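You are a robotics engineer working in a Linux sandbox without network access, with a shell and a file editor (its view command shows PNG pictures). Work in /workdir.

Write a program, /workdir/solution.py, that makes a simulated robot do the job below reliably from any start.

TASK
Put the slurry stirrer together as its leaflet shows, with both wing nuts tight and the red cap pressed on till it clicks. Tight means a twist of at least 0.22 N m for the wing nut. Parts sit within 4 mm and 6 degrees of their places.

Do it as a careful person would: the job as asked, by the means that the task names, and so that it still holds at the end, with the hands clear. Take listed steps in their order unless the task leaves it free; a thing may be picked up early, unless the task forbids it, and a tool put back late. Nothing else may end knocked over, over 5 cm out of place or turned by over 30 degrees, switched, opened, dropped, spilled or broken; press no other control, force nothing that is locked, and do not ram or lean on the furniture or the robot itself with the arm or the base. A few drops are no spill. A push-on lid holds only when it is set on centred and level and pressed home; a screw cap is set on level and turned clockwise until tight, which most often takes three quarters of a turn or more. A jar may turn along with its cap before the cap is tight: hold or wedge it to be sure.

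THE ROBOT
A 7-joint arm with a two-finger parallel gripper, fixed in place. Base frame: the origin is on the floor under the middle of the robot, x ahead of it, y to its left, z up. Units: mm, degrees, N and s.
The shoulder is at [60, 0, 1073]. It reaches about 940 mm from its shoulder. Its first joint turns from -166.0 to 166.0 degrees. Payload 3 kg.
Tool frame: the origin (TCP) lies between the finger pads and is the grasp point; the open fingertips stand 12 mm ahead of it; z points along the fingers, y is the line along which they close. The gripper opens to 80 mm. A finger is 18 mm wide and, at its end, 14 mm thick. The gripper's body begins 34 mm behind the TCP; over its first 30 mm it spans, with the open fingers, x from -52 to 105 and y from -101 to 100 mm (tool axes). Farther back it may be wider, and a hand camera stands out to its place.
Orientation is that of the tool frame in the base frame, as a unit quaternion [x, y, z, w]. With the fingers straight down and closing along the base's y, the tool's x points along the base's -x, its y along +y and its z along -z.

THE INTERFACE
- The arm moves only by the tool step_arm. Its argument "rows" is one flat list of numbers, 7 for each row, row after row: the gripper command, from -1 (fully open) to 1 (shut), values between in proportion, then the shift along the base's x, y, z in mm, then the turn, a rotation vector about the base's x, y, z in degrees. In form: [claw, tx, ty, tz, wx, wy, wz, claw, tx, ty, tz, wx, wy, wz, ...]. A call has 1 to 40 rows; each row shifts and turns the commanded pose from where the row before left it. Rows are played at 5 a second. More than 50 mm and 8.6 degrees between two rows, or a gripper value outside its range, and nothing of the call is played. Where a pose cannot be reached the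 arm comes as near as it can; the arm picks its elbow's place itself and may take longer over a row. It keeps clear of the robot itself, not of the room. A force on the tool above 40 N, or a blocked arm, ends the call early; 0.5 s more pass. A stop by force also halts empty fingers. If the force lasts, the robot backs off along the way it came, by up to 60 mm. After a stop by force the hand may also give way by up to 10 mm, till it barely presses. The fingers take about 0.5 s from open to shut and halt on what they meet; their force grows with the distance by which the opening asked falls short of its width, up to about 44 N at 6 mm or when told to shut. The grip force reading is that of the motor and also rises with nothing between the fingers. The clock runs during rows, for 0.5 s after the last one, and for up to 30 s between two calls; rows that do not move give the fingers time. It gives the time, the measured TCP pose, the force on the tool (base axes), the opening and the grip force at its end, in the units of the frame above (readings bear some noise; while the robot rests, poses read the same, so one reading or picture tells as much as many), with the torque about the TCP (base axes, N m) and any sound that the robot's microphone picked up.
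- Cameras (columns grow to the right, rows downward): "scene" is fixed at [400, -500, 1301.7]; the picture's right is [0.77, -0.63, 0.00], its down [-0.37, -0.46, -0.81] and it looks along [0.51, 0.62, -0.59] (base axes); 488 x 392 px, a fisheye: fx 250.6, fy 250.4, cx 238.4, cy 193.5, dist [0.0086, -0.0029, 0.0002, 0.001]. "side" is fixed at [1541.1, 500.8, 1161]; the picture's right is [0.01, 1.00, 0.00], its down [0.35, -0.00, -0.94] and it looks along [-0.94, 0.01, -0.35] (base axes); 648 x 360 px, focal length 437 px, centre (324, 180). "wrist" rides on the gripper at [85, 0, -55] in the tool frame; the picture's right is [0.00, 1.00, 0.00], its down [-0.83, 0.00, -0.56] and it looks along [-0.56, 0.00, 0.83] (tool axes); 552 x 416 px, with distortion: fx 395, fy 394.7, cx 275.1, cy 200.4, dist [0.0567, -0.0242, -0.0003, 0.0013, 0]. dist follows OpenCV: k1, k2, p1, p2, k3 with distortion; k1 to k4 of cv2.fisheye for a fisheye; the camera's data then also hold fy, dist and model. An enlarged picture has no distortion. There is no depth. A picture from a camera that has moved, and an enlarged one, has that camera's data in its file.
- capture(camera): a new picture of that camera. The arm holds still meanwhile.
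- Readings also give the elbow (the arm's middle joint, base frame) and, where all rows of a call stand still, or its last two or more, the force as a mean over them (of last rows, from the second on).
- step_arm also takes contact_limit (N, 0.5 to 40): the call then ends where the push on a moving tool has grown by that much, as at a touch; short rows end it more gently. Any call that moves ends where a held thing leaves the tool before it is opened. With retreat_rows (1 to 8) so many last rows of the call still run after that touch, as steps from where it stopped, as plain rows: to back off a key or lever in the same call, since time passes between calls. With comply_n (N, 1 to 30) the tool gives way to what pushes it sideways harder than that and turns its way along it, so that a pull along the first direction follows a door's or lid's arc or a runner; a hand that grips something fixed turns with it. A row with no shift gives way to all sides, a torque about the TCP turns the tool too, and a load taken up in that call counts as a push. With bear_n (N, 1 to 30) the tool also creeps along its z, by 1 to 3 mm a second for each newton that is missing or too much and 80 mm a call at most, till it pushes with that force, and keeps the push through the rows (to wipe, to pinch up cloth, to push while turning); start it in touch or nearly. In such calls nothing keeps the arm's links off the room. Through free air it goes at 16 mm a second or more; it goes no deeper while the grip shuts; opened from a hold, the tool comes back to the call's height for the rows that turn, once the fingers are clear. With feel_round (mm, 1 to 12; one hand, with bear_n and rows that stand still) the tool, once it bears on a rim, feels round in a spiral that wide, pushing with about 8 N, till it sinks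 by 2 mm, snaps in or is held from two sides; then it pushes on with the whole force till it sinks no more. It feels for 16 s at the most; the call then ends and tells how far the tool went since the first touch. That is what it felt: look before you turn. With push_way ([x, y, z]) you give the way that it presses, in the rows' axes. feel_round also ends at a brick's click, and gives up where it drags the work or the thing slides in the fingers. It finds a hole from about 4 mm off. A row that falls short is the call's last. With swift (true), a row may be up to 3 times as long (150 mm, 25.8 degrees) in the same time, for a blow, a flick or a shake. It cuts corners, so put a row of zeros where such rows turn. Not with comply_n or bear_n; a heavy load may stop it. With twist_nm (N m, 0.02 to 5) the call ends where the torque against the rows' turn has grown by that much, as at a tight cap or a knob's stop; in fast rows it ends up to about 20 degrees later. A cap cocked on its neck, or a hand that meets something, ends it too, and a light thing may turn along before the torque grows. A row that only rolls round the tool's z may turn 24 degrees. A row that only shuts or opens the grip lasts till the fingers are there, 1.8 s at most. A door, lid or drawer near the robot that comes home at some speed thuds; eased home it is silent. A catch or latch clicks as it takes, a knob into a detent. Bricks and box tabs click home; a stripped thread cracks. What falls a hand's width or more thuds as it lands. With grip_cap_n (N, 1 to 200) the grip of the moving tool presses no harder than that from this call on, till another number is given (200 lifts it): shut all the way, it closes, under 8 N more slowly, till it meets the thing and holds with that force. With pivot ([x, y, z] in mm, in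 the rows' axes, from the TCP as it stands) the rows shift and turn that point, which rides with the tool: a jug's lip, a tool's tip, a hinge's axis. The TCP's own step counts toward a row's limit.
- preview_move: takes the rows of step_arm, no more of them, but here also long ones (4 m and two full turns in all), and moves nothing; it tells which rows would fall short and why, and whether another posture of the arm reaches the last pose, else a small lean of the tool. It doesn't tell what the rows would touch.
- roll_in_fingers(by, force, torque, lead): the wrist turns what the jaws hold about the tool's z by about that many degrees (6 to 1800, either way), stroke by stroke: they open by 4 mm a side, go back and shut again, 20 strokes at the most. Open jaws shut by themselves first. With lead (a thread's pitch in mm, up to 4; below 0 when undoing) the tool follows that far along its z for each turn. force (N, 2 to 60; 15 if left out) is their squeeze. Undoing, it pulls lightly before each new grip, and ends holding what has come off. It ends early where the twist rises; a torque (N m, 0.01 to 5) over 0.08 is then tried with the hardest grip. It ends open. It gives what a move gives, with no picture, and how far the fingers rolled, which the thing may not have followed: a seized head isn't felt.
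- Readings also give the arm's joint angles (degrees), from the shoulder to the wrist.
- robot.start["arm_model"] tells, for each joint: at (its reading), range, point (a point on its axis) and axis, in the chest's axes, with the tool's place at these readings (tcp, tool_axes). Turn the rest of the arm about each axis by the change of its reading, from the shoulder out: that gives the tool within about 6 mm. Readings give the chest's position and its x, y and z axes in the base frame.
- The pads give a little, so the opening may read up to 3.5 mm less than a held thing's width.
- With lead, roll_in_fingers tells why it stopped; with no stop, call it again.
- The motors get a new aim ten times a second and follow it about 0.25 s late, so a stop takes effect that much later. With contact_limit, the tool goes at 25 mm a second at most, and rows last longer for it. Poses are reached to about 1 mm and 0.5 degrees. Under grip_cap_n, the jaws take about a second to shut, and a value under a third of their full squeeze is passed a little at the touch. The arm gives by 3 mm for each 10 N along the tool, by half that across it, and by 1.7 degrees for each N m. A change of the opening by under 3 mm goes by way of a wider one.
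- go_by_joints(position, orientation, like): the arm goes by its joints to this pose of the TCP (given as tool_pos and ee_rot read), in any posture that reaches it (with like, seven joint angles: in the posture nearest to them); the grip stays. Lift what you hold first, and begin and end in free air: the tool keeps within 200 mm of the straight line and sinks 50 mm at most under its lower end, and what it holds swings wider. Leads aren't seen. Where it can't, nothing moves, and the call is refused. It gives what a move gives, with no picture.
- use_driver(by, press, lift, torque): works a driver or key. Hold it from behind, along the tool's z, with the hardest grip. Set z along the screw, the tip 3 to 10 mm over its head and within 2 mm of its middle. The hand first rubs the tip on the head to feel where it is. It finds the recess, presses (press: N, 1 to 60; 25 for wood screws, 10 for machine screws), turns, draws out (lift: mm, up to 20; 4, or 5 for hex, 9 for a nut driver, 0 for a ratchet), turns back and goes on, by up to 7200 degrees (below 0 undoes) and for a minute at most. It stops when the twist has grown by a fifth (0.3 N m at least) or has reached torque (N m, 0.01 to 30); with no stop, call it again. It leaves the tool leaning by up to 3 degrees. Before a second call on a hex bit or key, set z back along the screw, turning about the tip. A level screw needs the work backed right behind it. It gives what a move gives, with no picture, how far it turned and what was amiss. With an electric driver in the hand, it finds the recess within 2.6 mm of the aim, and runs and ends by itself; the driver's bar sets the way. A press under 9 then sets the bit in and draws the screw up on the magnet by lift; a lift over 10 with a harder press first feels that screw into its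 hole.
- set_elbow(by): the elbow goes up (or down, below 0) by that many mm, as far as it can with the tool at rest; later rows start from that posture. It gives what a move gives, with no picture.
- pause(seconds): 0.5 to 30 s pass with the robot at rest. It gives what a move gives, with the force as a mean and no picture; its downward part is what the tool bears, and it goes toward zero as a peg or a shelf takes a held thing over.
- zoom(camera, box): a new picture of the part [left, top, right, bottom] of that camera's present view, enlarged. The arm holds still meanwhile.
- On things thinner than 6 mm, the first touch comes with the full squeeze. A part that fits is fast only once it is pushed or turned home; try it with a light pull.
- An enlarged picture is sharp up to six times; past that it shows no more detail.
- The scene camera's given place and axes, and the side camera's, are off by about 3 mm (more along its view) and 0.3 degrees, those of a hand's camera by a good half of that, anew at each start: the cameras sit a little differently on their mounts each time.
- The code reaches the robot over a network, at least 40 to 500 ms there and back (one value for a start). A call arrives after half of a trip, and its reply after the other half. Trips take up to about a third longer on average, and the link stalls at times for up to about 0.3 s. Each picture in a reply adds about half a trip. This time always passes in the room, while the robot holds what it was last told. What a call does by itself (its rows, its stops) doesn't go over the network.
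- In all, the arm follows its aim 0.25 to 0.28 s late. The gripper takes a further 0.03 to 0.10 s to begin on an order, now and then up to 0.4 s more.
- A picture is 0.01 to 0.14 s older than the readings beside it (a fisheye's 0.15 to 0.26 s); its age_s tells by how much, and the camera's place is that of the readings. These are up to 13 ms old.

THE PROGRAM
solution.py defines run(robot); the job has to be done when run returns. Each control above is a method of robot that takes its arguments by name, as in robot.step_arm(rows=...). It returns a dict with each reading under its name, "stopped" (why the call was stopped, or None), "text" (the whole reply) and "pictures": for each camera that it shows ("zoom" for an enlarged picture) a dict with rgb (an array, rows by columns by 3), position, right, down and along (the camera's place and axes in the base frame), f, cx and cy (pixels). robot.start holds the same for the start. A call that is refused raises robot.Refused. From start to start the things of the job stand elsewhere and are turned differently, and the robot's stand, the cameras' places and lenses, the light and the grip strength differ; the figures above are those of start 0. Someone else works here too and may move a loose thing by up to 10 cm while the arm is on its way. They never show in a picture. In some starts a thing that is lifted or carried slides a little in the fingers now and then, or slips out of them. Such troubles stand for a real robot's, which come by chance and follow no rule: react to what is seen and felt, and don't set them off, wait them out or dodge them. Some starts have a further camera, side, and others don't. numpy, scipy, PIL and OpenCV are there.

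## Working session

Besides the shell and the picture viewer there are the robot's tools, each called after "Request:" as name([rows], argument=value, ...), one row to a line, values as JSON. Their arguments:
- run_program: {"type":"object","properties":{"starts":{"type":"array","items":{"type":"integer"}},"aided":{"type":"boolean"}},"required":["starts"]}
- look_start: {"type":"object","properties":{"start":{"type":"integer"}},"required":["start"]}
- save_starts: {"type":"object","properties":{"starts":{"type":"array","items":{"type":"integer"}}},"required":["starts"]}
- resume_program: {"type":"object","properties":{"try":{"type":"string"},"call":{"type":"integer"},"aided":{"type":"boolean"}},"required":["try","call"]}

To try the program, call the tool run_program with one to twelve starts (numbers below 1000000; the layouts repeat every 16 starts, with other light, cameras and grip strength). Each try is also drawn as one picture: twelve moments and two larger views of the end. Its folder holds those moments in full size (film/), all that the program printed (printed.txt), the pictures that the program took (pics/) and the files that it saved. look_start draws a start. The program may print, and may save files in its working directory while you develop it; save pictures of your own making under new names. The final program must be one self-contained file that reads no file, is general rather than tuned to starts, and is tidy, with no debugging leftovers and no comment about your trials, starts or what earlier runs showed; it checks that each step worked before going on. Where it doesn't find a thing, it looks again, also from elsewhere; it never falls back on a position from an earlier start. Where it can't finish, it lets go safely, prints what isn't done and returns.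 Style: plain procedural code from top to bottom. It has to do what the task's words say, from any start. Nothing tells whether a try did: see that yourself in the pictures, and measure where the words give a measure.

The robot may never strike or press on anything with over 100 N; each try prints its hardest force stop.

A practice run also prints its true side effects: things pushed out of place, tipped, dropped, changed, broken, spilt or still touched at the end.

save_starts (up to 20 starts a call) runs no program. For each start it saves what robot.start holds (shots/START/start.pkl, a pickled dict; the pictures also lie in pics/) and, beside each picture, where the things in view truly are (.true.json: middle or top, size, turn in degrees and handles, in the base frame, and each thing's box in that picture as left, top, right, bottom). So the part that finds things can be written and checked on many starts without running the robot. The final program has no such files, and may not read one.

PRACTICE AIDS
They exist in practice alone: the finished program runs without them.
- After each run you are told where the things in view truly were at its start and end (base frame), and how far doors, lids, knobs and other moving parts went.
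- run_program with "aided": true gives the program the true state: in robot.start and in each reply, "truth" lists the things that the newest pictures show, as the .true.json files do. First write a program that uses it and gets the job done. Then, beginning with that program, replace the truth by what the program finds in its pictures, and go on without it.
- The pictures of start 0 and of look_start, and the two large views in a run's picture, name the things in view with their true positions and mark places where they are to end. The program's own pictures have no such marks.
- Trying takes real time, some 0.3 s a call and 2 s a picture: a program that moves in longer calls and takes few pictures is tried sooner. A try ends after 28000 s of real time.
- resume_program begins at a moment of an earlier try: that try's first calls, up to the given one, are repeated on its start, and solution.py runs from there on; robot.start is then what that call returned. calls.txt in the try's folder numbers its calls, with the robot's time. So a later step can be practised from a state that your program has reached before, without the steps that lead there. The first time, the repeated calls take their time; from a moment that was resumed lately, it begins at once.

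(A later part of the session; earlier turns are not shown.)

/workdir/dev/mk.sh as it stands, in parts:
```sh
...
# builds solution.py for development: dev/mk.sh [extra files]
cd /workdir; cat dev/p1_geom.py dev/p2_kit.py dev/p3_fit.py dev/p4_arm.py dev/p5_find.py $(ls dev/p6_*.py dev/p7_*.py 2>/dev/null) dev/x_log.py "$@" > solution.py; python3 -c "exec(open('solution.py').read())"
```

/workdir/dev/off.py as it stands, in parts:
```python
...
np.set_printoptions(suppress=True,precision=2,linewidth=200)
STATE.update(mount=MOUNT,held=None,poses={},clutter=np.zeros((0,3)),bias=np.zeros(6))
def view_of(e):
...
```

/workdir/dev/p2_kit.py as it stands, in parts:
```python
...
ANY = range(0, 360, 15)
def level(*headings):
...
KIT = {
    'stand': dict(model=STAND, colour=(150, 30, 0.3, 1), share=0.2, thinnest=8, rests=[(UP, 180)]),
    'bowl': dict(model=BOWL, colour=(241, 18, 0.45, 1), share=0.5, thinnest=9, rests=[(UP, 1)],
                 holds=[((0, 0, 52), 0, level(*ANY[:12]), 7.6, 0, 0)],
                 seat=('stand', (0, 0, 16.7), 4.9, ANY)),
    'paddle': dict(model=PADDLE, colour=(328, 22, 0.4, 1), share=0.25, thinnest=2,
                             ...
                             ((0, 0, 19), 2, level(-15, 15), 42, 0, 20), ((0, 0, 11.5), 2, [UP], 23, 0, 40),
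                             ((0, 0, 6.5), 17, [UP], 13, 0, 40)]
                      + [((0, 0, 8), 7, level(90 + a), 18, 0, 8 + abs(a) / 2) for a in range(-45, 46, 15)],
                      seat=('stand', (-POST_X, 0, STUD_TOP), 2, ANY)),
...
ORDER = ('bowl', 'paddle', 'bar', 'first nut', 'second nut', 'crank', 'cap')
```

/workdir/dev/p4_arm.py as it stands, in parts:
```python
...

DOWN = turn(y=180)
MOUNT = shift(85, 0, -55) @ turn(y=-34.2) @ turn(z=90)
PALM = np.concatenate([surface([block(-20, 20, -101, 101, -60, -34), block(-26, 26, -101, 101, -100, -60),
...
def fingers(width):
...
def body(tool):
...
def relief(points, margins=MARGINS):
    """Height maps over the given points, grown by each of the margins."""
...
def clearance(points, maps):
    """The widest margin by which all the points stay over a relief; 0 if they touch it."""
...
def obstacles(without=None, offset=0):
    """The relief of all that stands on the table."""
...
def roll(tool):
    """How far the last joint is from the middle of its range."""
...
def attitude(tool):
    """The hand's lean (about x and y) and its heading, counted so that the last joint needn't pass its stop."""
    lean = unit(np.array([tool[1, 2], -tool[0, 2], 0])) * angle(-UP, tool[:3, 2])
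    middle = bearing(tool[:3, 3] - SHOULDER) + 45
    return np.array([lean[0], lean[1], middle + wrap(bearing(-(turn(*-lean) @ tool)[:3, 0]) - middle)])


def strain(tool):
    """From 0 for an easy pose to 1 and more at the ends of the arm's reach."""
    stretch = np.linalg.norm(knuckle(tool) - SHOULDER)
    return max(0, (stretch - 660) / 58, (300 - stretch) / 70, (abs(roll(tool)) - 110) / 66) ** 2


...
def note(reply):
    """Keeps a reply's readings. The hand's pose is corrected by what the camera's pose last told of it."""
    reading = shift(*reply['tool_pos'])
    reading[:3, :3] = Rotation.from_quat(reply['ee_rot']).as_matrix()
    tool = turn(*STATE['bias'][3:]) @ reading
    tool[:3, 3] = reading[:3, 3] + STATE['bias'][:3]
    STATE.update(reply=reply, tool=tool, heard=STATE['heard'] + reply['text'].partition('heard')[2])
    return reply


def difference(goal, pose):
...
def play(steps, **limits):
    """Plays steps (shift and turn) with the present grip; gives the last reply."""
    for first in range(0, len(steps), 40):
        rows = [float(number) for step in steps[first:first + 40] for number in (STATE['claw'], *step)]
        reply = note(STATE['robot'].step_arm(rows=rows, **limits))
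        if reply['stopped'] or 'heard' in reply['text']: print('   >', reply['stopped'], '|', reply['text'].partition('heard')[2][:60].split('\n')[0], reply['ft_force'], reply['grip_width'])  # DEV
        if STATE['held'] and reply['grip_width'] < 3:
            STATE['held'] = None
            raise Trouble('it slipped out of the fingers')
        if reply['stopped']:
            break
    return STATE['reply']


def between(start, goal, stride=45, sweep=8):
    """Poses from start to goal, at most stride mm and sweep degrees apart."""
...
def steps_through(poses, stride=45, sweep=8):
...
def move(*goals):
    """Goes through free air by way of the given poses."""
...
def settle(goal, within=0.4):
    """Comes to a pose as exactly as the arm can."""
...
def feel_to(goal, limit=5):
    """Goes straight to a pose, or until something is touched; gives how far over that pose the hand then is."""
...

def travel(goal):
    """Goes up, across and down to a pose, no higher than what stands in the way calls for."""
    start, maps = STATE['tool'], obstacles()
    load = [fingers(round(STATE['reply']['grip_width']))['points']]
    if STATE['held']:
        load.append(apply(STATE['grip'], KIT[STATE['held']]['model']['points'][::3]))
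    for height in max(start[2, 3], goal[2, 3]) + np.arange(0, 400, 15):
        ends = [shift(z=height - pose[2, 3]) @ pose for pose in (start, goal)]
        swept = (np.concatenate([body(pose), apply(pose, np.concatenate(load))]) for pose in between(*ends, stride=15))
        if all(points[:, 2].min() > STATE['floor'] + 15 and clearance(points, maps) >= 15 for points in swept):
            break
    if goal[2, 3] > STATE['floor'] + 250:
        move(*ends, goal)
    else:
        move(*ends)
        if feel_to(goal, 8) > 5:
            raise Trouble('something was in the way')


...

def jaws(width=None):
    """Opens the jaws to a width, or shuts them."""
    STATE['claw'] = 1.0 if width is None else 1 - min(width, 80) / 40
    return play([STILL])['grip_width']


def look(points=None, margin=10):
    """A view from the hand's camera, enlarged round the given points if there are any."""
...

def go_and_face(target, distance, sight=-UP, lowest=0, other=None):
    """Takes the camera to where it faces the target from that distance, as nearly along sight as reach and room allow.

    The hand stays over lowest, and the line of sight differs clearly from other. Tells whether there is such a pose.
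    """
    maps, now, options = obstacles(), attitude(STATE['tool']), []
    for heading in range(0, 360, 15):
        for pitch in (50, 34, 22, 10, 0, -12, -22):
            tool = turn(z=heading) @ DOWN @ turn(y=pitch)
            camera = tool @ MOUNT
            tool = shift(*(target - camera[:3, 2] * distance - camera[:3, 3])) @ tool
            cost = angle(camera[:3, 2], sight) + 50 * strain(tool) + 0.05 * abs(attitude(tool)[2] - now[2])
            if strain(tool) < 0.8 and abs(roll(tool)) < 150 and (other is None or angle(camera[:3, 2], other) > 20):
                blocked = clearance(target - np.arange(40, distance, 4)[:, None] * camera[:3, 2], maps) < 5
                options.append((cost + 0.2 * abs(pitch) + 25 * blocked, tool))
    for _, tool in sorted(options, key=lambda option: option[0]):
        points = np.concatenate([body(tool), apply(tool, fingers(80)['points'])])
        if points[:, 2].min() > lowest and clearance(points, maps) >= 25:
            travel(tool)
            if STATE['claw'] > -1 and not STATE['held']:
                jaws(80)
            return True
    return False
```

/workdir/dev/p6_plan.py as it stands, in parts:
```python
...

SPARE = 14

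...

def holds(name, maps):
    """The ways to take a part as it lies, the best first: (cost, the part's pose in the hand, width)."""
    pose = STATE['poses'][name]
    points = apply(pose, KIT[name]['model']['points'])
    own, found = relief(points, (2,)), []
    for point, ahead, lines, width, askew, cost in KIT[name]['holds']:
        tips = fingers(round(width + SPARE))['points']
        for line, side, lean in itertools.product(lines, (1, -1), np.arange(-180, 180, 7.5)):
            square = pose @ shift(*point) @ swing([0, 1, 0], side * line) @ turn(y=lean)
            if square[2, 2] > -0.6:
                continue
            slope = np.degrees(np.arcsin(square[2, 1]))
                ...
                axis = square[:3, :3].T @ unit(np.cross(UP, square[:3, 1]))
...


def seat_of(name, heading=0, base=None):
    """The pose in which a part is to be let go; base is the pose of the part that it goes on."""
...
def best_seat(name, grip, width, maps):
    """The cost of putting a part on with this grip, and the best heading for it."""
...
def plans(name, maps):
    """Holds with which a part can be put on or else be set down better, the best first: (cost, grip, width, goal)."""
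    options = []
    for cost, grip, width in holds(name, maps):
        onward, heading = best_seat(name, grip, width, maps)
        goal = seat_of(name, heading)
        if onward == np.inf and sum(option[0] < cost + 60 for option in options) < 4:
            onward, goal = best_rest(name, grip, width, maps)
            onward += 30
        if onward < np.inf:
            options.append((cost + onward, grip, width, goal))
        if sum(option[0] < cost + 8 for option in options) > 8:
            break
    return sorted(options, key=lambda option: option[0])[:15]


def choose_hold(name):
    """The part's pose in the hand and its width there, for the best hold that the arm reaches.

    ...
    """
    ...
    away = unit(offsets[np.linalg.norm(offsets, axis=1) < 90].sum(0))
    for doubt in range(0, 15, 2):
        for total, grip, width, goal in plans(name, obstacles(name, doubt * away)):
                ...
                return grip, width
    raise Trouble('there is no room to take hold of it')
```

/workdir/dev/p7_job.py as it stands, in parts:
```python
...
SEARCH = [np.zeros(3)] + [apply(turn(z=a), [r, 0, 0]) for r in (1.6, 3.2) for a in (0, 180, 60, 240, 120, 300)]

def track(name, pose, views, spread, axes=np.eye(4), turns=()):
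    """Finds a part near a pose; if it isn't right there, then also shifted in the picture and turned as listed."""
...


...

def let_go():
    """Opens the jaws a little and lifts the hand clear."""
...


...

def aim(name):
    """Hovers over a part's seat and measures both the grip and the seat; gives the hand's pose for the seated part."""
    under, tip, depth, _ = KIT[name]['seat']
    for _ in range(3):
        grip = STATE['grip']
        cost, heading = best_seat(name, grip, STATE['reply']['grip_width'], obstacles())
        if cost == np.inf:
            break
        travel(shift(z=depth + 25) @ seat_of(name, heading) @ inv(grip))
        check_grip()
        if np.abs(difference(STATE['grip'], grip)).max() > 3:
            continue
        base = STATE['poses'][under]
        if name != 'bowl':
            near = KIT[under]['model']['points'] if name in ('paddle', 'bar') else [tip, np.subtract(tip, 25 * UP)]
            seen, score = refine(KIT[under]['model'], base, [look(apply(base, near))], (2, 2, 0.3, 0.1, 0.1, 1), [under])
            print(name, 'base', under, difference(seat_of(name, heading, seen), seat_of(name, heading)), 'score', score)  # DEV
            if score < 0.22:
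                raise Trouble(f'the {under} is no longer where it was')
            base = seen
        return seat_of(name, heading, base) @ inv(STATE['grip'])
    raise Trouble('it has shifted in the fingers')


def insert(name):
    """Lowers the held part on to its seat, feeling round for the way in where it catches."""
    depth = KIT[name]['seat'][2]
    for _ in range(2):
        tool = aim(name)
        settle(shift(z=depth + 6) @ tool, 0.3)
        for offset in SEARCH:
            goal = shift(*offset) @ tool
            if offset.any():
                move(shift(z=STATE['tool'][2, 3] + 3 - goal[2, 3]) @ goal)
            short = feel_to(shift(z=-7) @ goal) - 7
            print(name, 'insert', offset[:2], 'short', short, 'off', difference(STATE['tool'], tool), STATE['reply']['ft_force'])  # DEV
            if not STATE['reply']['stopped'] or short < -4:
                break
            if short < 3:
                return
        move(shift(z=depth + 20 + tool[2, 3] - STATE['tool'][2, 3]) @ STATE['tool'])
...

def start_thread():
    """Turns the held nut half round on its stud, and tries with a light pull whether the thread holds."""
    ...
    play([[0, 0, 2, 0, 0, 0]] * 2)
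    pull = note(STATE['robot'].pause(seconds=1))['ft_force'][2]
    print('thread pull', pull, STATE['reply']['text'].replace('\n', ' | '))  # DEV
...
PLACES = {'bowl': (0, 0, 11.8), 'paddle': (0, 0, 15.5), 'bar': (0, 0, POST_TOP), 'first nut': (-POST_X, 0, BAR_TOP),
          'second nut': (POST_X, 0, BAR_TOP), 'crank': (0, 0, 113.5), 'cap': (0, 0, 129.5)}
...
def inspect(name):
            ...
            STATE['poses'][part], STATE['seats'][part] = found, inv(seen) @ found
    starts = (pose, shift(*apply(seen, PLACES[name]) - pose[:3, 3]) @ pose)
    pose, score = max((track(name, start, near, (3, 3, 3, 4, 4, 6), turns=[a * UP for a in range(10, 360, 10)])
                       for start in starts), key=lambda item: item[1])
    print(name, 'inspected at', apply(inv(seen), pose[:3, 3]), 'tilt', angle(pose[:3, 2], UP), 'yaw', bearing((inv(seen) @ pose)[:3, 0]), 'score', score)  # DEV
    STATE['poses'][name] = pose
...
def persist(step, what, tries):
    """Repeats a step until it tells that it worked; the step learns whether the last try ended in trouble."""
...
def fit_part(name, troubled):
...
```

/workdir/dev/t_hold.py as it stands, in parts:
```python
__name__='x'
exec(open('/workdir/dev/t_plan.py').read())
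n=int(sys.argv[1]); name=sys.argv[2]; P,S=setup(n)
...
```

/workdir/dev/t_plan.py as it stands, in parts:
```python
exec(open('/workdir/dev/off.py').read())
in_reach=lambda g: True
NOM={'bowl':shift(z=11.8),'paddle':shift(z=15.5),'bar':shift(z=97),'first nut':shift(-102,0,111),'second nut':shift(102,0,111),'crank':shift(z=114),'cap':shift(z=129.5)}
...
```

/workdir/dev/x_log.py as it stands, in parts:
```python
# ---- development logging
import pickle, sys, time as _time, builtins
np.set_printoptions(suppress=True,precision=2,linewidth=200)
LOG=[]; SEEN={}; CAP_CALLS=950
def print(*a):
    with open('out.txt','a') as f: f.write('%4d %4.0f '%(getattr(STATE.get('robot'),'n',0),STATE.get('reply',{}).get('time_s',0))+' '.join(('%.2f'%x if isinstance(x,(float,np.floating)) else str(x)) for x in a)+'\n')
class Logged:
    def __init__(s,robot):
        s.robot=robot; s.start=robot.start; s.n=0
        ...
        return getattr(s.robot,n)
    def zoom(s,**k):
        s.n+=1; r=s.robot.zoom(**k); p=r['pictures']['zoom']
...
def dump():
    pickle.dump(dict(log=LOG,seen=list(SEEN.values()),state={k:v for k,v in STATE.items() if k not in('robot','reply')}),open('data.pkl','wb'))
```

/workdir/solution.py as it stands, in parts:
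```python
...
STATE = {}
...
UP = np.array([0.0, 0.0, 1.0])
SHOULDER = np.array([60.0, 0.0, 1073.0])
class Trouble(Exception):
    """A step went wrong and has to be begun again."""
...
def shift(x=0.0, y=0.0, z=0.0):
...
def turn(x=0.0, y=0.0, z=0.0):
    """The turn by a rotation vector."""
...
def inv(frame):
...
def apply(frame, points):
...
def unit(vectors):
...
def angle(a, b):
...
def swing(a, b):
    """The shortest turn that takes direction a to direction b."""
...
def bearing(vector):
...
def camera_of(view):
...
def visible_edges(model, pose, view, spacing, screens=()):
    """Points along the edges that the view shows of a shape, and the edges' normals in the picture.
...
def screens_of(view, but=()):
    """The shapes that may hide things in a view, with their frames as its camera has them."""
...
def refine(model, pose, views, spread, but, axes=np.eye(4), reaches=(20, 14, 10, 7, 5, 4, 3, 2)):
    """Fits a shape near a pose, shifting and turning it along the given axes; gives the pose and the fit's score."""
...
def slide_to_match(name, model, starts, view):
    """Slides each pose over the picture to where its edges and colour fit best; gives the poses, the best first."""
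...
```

View /workdir/v/a.png

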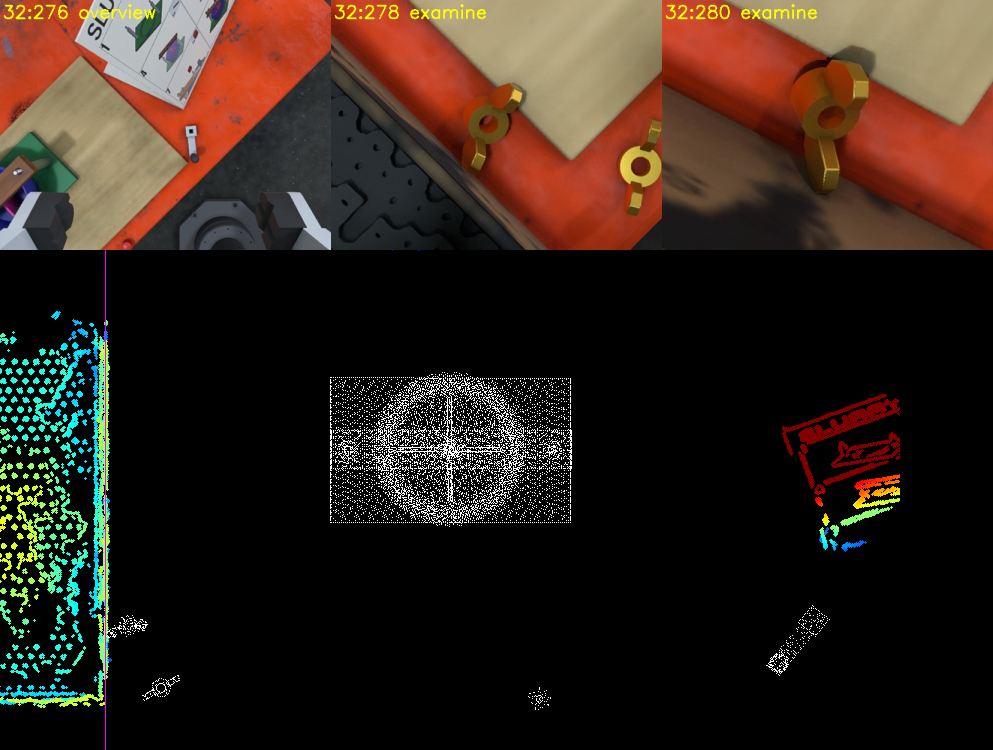

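```bash
cd /workdir; python3 - <<'EOF'
def edit(f,*pairs):
    p='/workdir/dev/'+f; s=open(p).read()
    for a,b in pairs:
        if isinstance(a,tuple):
            i=s.index(a[0]); j=s.index(a[1],i) if a[1] else len(s); s=s[:i]+b+s[j:]
        else:
            assert s.count(a)==1,(f,a,s.count(a)); s=s.replace(a,b)
    open(p,'w').write(s)
import inspect
open('/workdir/dev/ed.py','w').write('''def edit(f,*pairs):
    p='/workdir/dev/'+f; s=open(p).read()
    for a,b in pairs:
        if isinstance(a,tuple):
            i=s.index(a[0]); j=s.index(a[1],i) if a[1] else len(s); s=s[:i]+b+s[j:]
        else:
            assert s.count(a)==1,(f,a,s.count(a)); s=s.replace(a,b)
    open(p,'w').write(s)
''')
edit('p2_kit.py',
 ("""                             ((0, 0, 6.5), 17, [UP], 13, 0, 40)]""","""                             ((0, 0, 6.5), 17, [UP], 13, 0, 40)]
                      + [((x, 0, 19), 7, level(90), 5, 20, 35) for x in (-17, 17)]"""),
 ("level(90 + a), 18, 0, 8","level(90 + a), 18, 20, 8"))
edit('p4_arm.py',
 ("""    middle = bearing(tool[:3, 3] - SHOULDER) + 45
""","""    middle = bearing(tool[:3, 3] - SHOULDER) + 45 + STATE['overrun']
"""),
 ("(abs(roll(tool)) - 110) / 66)","(abs(roll(tool)) - 110) / 72)"),
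 ("""    STATE.update(reply=reply, tool=tool, heard=STATE['heard'] + reply['text'].partition('heard')[2])
""","""    STATE.update(reply=reply, tool=tool, overrun=0, heard=STATE['heard'] + reply['text'].partition('heard')[2])
    if abs(roll(tool)) > 160:
        STATE['overrun'] = 25 * np.sign(-45 - reply['joint angles'][6])
"""),
 (("def travel(goal):","def jaws("),'''def unwind():
    """Brings the shoulder joint back in line with the hand, high over the table, if it has drifted round."""
    joints, azimuth = STATE['reply']['joint angles'], bearing(apply(STATE['tool'], -207 * UP) - SHOULDER)
    if abs(joints[0] - azimuth) > 55:
        move(shift(z=max(0, STATE['floor'] + 340 - STATE['tool'][2, 3])) @ STATE['tool'])
        with contextlib.suppress(STATE['robot'].Refused):
            note(STATE['robot'].go_by_joints(position=STATE['reply']['tool_pos'], orientation=STATE['reply']['ee_rot'],
                                             like=[azimuth, 10, 0, joints[3], 0, joints[5], -45 - roll(STATE['tool'])]))
        print('unwound', joints, STATE['reply']['joint angles'])  # DEV


def travel(goal):
    """Goes up, across and down to a pose, no higher than what stands in the way calls for."""
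    unwind()
    start, maps = STATE['tool'], obstacles()
    load = [fingers(round(STATE['reply']['grip_width']))['points']]
    if STATE['held']:
        load.append(apply(STATE['grip'], KIT[STATE['held']]['model']['points'][::3]))
    for height in max(start[2, 3], goal[2, 3]) + np.arange(0, 400, 15):
        ends = [shift(z=height - pose[2, 3]) @ pose for pose in (start, goal)]
        swept = (np.concatenate([body(pose), apply(pose, np.concatenate(load))]) for pose in between(*ends, stride=15))
        if all(points[:, 2].min() > STATE['floor'] + 40 and clearance(points, maps) >= 15 for points in swept):
            break
    if goal[2, 3] > STATE['floor'] + 250:
        move(*ends, goal)
    else:
        move(*ends)
        if all(feel_to(goal, 8) > 5 for _ in range(2)):
            raise Trouble('something was in the way')


def in_reach(*goals):
    """Whether the arm can go down to each of the poses in turn."""
    route = [STATE['tool']] + [shift(z=rise) @ goal for goal in goals for rise in (120, 0, 120)]
    rows = [float(number) for step in steps_through(route[:-1], 150, 30) for number in (STATE['claw'], *step)]
    with contextlib.suppress(STATE['robot'].Refused):
        text = STATE['robot'].preview_move(rows=rows)['text']
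        if 'short' in text: print('   preview', [attitude(goal).round() for goal in goals], len(rows) // 7, text[:150])  # DEV
        return 'short' not in text
    print('   preview refused')  # DEV
    return False


'''),
 ('''def go_and_face(''','''def screened(target, camera, maps):
    """Whether something in the relief stands between the camera and a target."""
    ray = camera[:3, 3] - target
    return clearance(target + np.arange(30, np.linalg.norm(ray), 3)[:, None] * unit(ray), maps) < 5


def go_and_face('''),
 ("""                blocked = clearance(target - np.arange(40, distance, 4)[:, None] * camera[:3, 2], maps) < 5
                options.append((cost + 0.2 * abs(pitch) + 25 * blocked, tool))
""","""                options.append((cost + 0.2 * abs(pitch) + 25 * screened(target, tool @ MOUNT, maps), tool))
"""),
 ("def go_and_face(target, distance, sight=-UP, lowest=0, other=None):","def go_and_face(target, distance, sight=-UP, lowest=0, other=None):"))
edit('p6_plan.py',
 ('''def holds(name, maps):''','''def pinches(name):
    """Holds of last resort, across a part's middle along any level line that the jaws can span."""
    points, found = KIT[name]['model']['points'], []
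    for line in level(*ANY[:12]) @ STATE['poses'][name][:3, :3]:
        along = (points - points.mean(0)) @ line
        if np.ptp(along) < 55:
            found.append((points.mean(0) + line * (along.min() + along.max()) / 2, 6, [line], np.ptp(along), 0, 120))
    return found


def holds(name, maps):'''),
 ("in KIT[name]['holds']:","in KIT[name]['holds'] + pinches(name):"),
 (("    for doubt in range(0, 15, 2):","    raise Trouble('there is no room"),'''    options = []
    unwind()
    for doubt in DOUBTS:
        options += [(cost + 12 * doubt, *plan) for cost, *plan in plans(name, obstacles(name, doubt * away))]
        options.sort(key=lambda option: option[0])
        while options and (options[0][0] < 150 + 12 * doubt or doubt == DOUBTS[-1]):
            total = options[0][0]  # DEV
            _, grip, width, goal = options.pop(0)
            if in_reach(pose @ inv(grip), goal @ inv(grip)):
                print(name, 'hold', width, inv(grip)[:3, 3].round(), 'cost', total, 'doubt', doubt, 'pick', attitude(pose @ inv(grip)).round(), 'place', attitude(goal @ inv(grip)).round(), 'at', apply(inv(STATE['poses']['stand']), goal[:3, 3]).round(), 'tilt', round(angle(goal[:3, 2], UP)))  # DEV
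                STATE['goal'] = goal  # DEV
                return grip, width
'''),
 ("SPARE = 14","SPARE, DOUBTS = 14, (0, 3, 6, 9, 12)"))
edit('p7_job.py',
 (("def track(","def let_go("),'''def track(name, starts, views, spread, axes=np.eye(4), slid=()):
    """Finds a part near the first of some poses; if it isn't clearly there, then near the others too.

    The poses in slid are only tried where the picture makes them likely.
    """
    model = KIT[name]['model']
    first = refine(model, starts[0], views, spread, [name], axes)
    if first[1] > 0.52:
        return first
    others = starts[1:] + slide_to_match(name, model, [*starts, *slid], views[0])[:4]
    best = max((refine(model, start, views, spread, [name], axes) for start in others), default=first,
               key=lambda item: item[1])
    return best if best[1] > first[1] + 0.04 else first


def check_grip():
    """Measures how the held part sits in the fingers; tells how far its axis has moved there."""
    name, grip = STATE['held'], STATE['grip']
    view = look(apply(STATE['tool'] @ grip, KIT[name]['model']['points']), 6)
    slips = [shift(z=down) for down in (0, 5, 10, 16, 22, 28)]
    slips += [shift(z=5) @ turn(*change) @ shift(z=-5) for sign in (1, -1) for change in sign * np.array(
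        [(0, a, 0) for a in (4, 8, 12, 18, 25)] + [(12, 0, 0), (0, 0, 12)])]
    pose, score = track(name, [view['tool'] @ slip @ grip for slip in slips], [view], (3, 2, 3, 3, 8, 5), view['tool'])
    print(name, 'in hand', difference(inv(view['tool']) @ pose, grip), 'score', score)  # DEV
    if score < 0.25:
        raise Trouble('it does not sit in the fingers as it should')
    STATE['grip'] = inv(view['tool']) @ pose
    return np.linalg.norm(apply(STATE['grip'] - grip, [0 * UP, 50 * UP]), axis=1).max()


def last_look(name):
    """Measures a part once more before it is grasped."""
    pose = STATE['poses'][name]
    seen, score = track(name, [pose], [look(apply(pose, KIT[name]['model']['points']))], (5, 5, 1, 2, 2, 5))
    print(name, 'before the grasp', difference(seen, pose), 'score', score)  # DEV
    if score < 0.3 or np.abs(difference(seen, pose)).max() > 8:
        raise Trouble('it is no longer where it was')
    STATE['poses'][name] = seen


def reach_for(name, grip, width):
    """Brings the open jaws round a part, after a last look from just above, or from aside if it is hidden there."""
    pose = STATE['poses'][name]
    middle, above = apply(pose, KIT[name]['model']['points'].mean(0)), shift(z=55) @ pose @ inv(grip)
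    aside = screened(middle, above @ MOUNT, relief(STATE['clutter'])) and go_and_face(middle, 220)
    if aside:
        last_look(name)
    STATE['failed'].append(pose @ inv(grip))
    jaws(width + SPARE)
    travel(above)
    if not aside:
        last_look(name)
    tool = turn(z=difference(STATE['poses'][name], pose)[5]) @ above
    tool[:3, 3] = apply(STATE['poses'][name], inv(grip)[:3, 3])
    settle(shift(z=55) @ tool, 0.8)
    if np.abs(difference(shift(z=55) @ tool, STATE['tool'])).max() > 3:
        print('   off by', difference(shift(z=55) @ tool, STATE['tool']), STATE['reply']['joint angles'])  # DEV
        raise Trouble('the arm does not reach it this way')
    short = feel_to(tool)
    print(name, 'reached, off by', difference(STATE['tool'], tool))  # DEV
    if STATE['reply']['stopped']:
        if short > 8:
            raise Trouble('the hand met something on its way down')
        play([[0, 0, 1, 0, 0, 0]])


def take(name):
    """Picks a part up."""
    grip, width = choose_hold(name)
    reach_for(name, grip, width)
    reading = jaws()
    print(name, 'grasp width', reading, 'of', width, 'force', STATE['reply']['gripper_force'], STATE['reply']['ft_force'])  # DEV
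    if not EMPTY < reading < width + 4:
        raise Trouble('the fingers did not close on it')
    STATE['failed'].pop()
    grip = inv(STATE['tool']) @ STATE['poses'].pop(name)
    if abs(grip[1, 2]) < 0.5:
        grip = shift(z=5) @ swing(grip[:3, 2], grip[:3, 2] * [1, 0, 1]) @ shift(z=-5) @ grip
    STATE.update(held=name, grip=grip)
    move(shift(z=30) @ STATE['tool'])
    if reading < width - 5:
        raise Trouble('it turned as the fingers closed')
    check_grip()


'''),
 (("def aim(name):","def start_thread("),'''def aim(name):
    """Hovers over a part's seat and measures the grip and, if it is in sight, the seat.

    Gives the hand's pose for the seated part.
    """
    under, tip, depth, _ = KIT[name]['seat']
    model, base = KIT[under]['model'], STATE['poses'][under]
    for _ in range(3):
        cost, heading = best_seat(name, STATE['grip'], STATE['reply']['grip_width'], obstacles())
        if cost == np.inf:
            break
        travel(shift(z=depth + 25) @ seat_of(name, heading) @ inv(STATE['grip']))
        if check_grip() > 3:
            continue
        view = look(apply(base, model['points'] if name in ORDER[:3] else [tip, np.subtract(tip, 25 * UP)]))
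        count = len(visible_edges(model, inv(camera_of(view)) @ base, view, 5, screens_of(view, [under]))[0])  # DEV
        if len(visible_edges(model, inv(camera_of(view)) @ base, view, 5, screens_of(view, [under]))[0]) > 70:
            seen, score = refine(model, base, [view], (2, 2, 0.3, 0.1, 0.1, 1), [under])
            print(name, 'base', under, difference(seat_of(name, heading, seen), seat_of(name, heading)), count, 'score', score)  # DEV
            if score < 0.22:
                raise Trouble(f'the {under} is no longer where it was')
            base = seen
        return seat_of(name, heading, base) @ inv(STATE['grip'])
    raise Trouble('it has shifted in the fingers')


def insert(name):
    """Lowers the held part on to its seat, feeling round for the way in where it catches, and centres it in its play."""
    depth = KIT[name]['seat'][2]
    for _ in range(2):
        tool = aim(name)
        settle(shift(z=depth + 6) @ tool, 0.3)
        for offset in SEARCH:
            goal = shift(*offset) @ tool
            if offset.any():
                move(shift(z=STATE['tool'][2, 3] + 3 - goal[2, 3]) @ goal)
            short = feel_to(shift(z=-7) @ goal) - 7
            print(name, 'insert', offset[:2], 'short', short, 'off', difference(STATE['tool'], tool), STATE['reply']['ft_force'])  # DEV
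            if not STATE['reply']['stopped'] or short < -4:
                break
            if short < 3:
                play([[*(apply(STATE['poses']['stand'], PLACES[name]) - seat_of(name)[:3, 3])[:2], 0, 0, 0, 0]])
                return
        move(shift(z=depth + 20 + tool[2, 3] - STATE['tool'][2, 3]) @ STATE['tool'])
    raise Trouble('it does not go on')


'''),
 ("pause(seconds=1))['ft_force'][2]","pause(seconds=1))['mean force'][2]"),
 (("    starts = (pose, shift(*apply(seen","    print(name, 'inspected"),'''    starts = [pose, shift(*apply(seen, PLACES[name]) - pose[:3, 3]) @ pose]
    turned = [start @ turn(z=heading) for start in starts for heading in range(10, 360, 10)]
    pose, score = track(name, starts, near, (3, 3, 3, 4, 4, 6), slid=turned)
'''))
edit('p4_arm.py',("reply['grip_width'] < 3:","reply['grip_width'] < EMPTY:"),("DOWN = turn(y=180)\n","DOWN, EMPTY = turn(y=180), 1.5\n"))
edit('x_log.py',
 ("def print(*a):\n","SNAP={}\ndef print(*a):\n    if str(a[0]).startswith(('DONE','The ')) or 'hold' in a[1:2]: SNAP[STATE['robot'].n]=pickle.dumps({k:(np.float16(v) if k=='board' else v) for k,v in STATE.items() if k not in('robot','reply')})\n"),
 ("dict(log=LOG,","dict(snap={k:zlib.compress(v) for k,v in SNAP.items()},joints=JOINTS,log=LOG,"),
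 ("import pickle,","import zlib, base64, pickle,"),
 ("    def zoom(s,**k):","    def step_arm(s,**k):\n        if s.n>CAP_CALLS: raise RuntimeError('dev: too many calls')\n        s.n+=1; r=s.robot.step_arm(**k); JOINTS.append((s.n,r['time_s'],r['tool_pos'],r['joint angles'],r['elbow'],r['grip_width'],STATE['held'])); return r\n    def zoom(s,**k):"),
 ("CAP_CALLS=950","CAP_CALLS=950; JOINTS=[]"))
edit('off.py',("STATE.update(mount=MOUNT,","STATE.update(overrun=0,mount=MOUNT,"))
edit('t_plan.py',("in_reach=lambda g: True","in_reach=lambda *g: True\nunwind=lambda: None"))
EOF
cat > dev/mkres.py <<'EOF'
# mkres.py RUN CALL : builds a solution.py that goes on from a snapshot (DONE / trouble / hold) of an earlier dev run
import pickle,sys,base64,os,zlib
d=pickle.load(open(f'/workdir/runs/{sys.argv[1]}/data.pkl','rb')); print(sorted(d['snap']))
blob=base64.b64encode(d['snap'][int(sys.argv[2])]).decode(); troubled=len(sys.argv)>3
open('/tmp/x_res.py','w').write(f'''
def run(robot):
    STATE.update(pickle.loads(zlib.decompress(base64.b64decode({blob!r})))); STATE['board']=np.float32(STATE['board'])
    STATE['robot']=Logged(robot); note(robot.start); first={troubled}
    try:
        for name in ORDER:
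            if name not in STATE['seats']:
                def step(troubled):
                    nonlocal first
                    troubled,first=troubled or first,False
                    return fit_part(name,troubled)
                persist(step, name, 10)
    except Trouble as t: print('Stopping',t)
    finally: dump()
''')
os.system('/workdir/dev/mk.sh /tmp/x_res.py')
EOF
time python3 dev/t_plan.py 1 9 | cut -c1-170; dev/mk.sh dev/x_run.py
```

```text
== 1
    bowl hold 8 [-0.  0. 52.] cost 12 doubt 0 pick [ 0.  0. 45.] place [ 0.  0. 60.] at [ 0. -0. 12.] tilt 0 0.7s
    paddle hold 12 [ 0. -0. 94.] cost 9 doubt 0 pick [ 0. -0. 81.] place [ 0.  0. 75.] at [ 0. -0. 15.] tilt 0 0.8s
    bar hold 38 [91. -0. 19.] cost 50 doubt 0 pick [-7. -5. 92.] place [-7. -0. 90.] at [ 0. -0. 97.] tilt 0 0.4s
    first nut hold 42 [-2.  6. 12.] cost 328 doubt 12 pick [ 25.  -3. 264.] place [-18.  18.  46.] at [-170. -146.    9.] tilt 87 3.3s
    first nut hold 42 [-2.  6. 21.] cost 100 doubt 0 pick [ 30. -29. 226.] place [ 26. -23.  47.] at [-223. -129.    1.] tilt 10 4.6s
    first nut hold 42 [-0. -0. 21.] cost 16 doubt 0 pick [ 0.  0. 30.] place [ -0.  -0. 150.] at [-102.   -0.  118.] tilt 0 1.4s
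    second nut hold 42 [-0.  0. 23.] cost 13 doubt 0 pick [  0.   1. 164.] place [ -0.   0. 135.] at [102.  -0. 118.] tilt 0 0.7s
    crank hold 22 [-0.  0. 15.] cost 22 doubt 0 pick [ 0.  0. 80.] place [-0.  0. 90.] at [  0.  -0. 114.] tilt 0 0.6s
    cap hold 22 [ 0. -1. 16.] cost 25 doubt 0 pick [  7.   5. -59.] place [-7.  2. 75.] at [  0.  -0. 131.] tilt 0 1.1s
== 9
    bowl hold 8 [-0. -0. 52.] cost 19 doubt 0 pick [ 7.  0. 90.] place [ 7. -0. 90.] at [-0. -0. 12.] tilt 0 0.5s
    paddle hold 12 [-0.  0. 94.] cost 15 doubt 0 pick [  1.  -8. 185.] place [ -2.  -7. 165.] at [-0. -0. 15.] tilt 0 0.6s
    bar hold 38 [36.  0. 16.] cost 31 doubt 0 pick [ -5.  -6. 152.] place [ -5.  -5. 135.] at [-0. -0. 97.] tilt 0 0.4s
    first nut hold 42 [ 0. -1. 21.] cost 71 doubt 0 pick [ 26.  11. 114.] place [ 15. -26.  30.] at [-157. -154.    0.] tilt 0 1.7s
    first nut hold 42 [ 0. -0. 21.] cost 11 doubt 0 pick [-0.  0. 30.] place [ -0.   0. 180.] at [-102.   -0.  118.] tilt 0 0.9s
    second nut hold 13 [ 2. 18.  6.] cost 203 doubt 6 pick [ 25.   7. 107.] place [ 17.  19. 138.] at [-225. -115.    9.] tilt 90 2.2s
    second nut hold 42 [-2.  7. 20.] cost 101 doubt 0 pick [ 23. -20.  48.] place [ 16. -47. 198.] at [-156. -157.    2.] tilt 10 4.2s
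    second nut hold 42 [-0. -0. 21.] cost 11 doubt 0 pick [0. 0. 0.] place [ -0.  -0. 165.] at [102.  -0. 118.] tilt 0 0.9s
    crank hold 22 [-0.  0. 14.] cost 29 doubt 0 pick [ -0.   0. -11.] place [ -0.   0. 135.] at [ -0.  -0. 114.] tilt 0 0.7s
    cap hold 22 [ 0. -0. 16.] cost 15 doubt 0 pick [  2.  -1. 136.] place [  0.   0. 135.] at [ -0.  -0. 131.] tilt 0 1.4s
real	0m29.718s
user	0m29.162s
sys	0m0.557s
```

```bash
cd /workdir; ls dev runs | head -100; wc -l dev/p*.py solution.py
```

```text
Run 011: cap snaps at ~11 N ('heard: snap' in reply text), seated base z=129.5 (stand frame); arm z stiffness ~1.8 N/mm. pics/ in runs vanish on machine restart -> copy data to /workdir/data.
Design: obstacles from wrist stereo (SGBM), not from fixed furniture positions. Pieces: p4_arm, p5_find, p6_plan, p7_job.
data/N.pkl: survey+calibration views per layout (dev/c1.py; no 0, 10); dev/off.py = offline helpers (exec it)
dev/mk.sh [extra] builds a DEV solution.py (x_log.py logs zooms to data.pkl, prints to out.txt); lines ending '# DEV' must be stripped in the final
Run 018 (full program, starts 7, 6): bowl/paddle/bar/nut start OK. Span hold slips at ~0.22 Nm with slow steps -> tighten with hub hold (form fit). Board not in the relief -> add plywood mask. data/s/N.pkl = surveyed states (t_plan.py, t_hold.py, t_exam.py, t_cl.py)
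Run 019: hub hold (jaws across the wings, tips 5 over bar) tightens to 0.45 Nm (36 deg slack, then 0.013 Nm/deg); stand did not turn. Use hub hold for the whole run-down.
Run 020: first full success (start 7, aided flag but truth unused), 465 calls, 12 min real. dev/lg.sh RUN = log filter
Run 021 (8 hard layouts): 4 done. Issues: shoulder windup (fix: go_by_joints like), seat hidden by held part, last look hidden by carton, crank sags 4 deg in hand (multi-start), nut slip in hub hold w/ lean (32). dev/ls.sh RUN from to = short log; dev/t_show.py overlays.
dev:
c1.py
c2.py
d1.py
d2.py
d3.py
dimfit.py
e1.py
e10.py
e11.py
e2.py
e3.py
e4.py
e5.py
e6.py
e7.py
e8.py
e9.py
ed.py
lg.sh
lib0.py
ls.sh
mk.sh
mkres.py
mount8.pkl
off.py
old_experiment.py
p1_geom.py
p2_kit.py
p3_fit.py
p4_arm.py
p5_find.py
p6_plan.py
p7_job.py
t_board.py
t_cal.py
t_cl.py
t_col.py
t_err.py
t_exam.py
t_hand.py
t_hold.py
t_hold2.py
t_list.py
t_mask.py
t_plan.py
t_search.py
t_show.py
t_stereo.py
t_sweep.py
t_sweep2.py
tools.py
x_log.py
x_motion.py
x_run.py

runs:
002_start1
004_start1
005_start1
006_start8
007_start8
008_start8
009_start8
010_start8
011_start8
012_start1
012_start12
012_start5
012_start8
013_start10
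013_start11
013_start13
013_start14
013_start15
013_start2
013_start3
013_start4
013_start6
013_start7
013_start8
013_start9
014_start0
014_start10
014_start12
015_start0
016_start17
016_start18
016_start19
016_start20
016_start21
016_start22
016_start23
016_start24
016_start25
016_start27
016_start29
016_start30
017_start1
018_start6
   127 dev/p1_geom.py
    71 dev/p2_kit.py
   140 dev/p3_fit.py
   244 dev/p4_arm.py
   275 dev/p5_find.py
   151 dev/p6_plan.py
   357 dev/p7_job.py
  1402 solution.py
  2767 total
```

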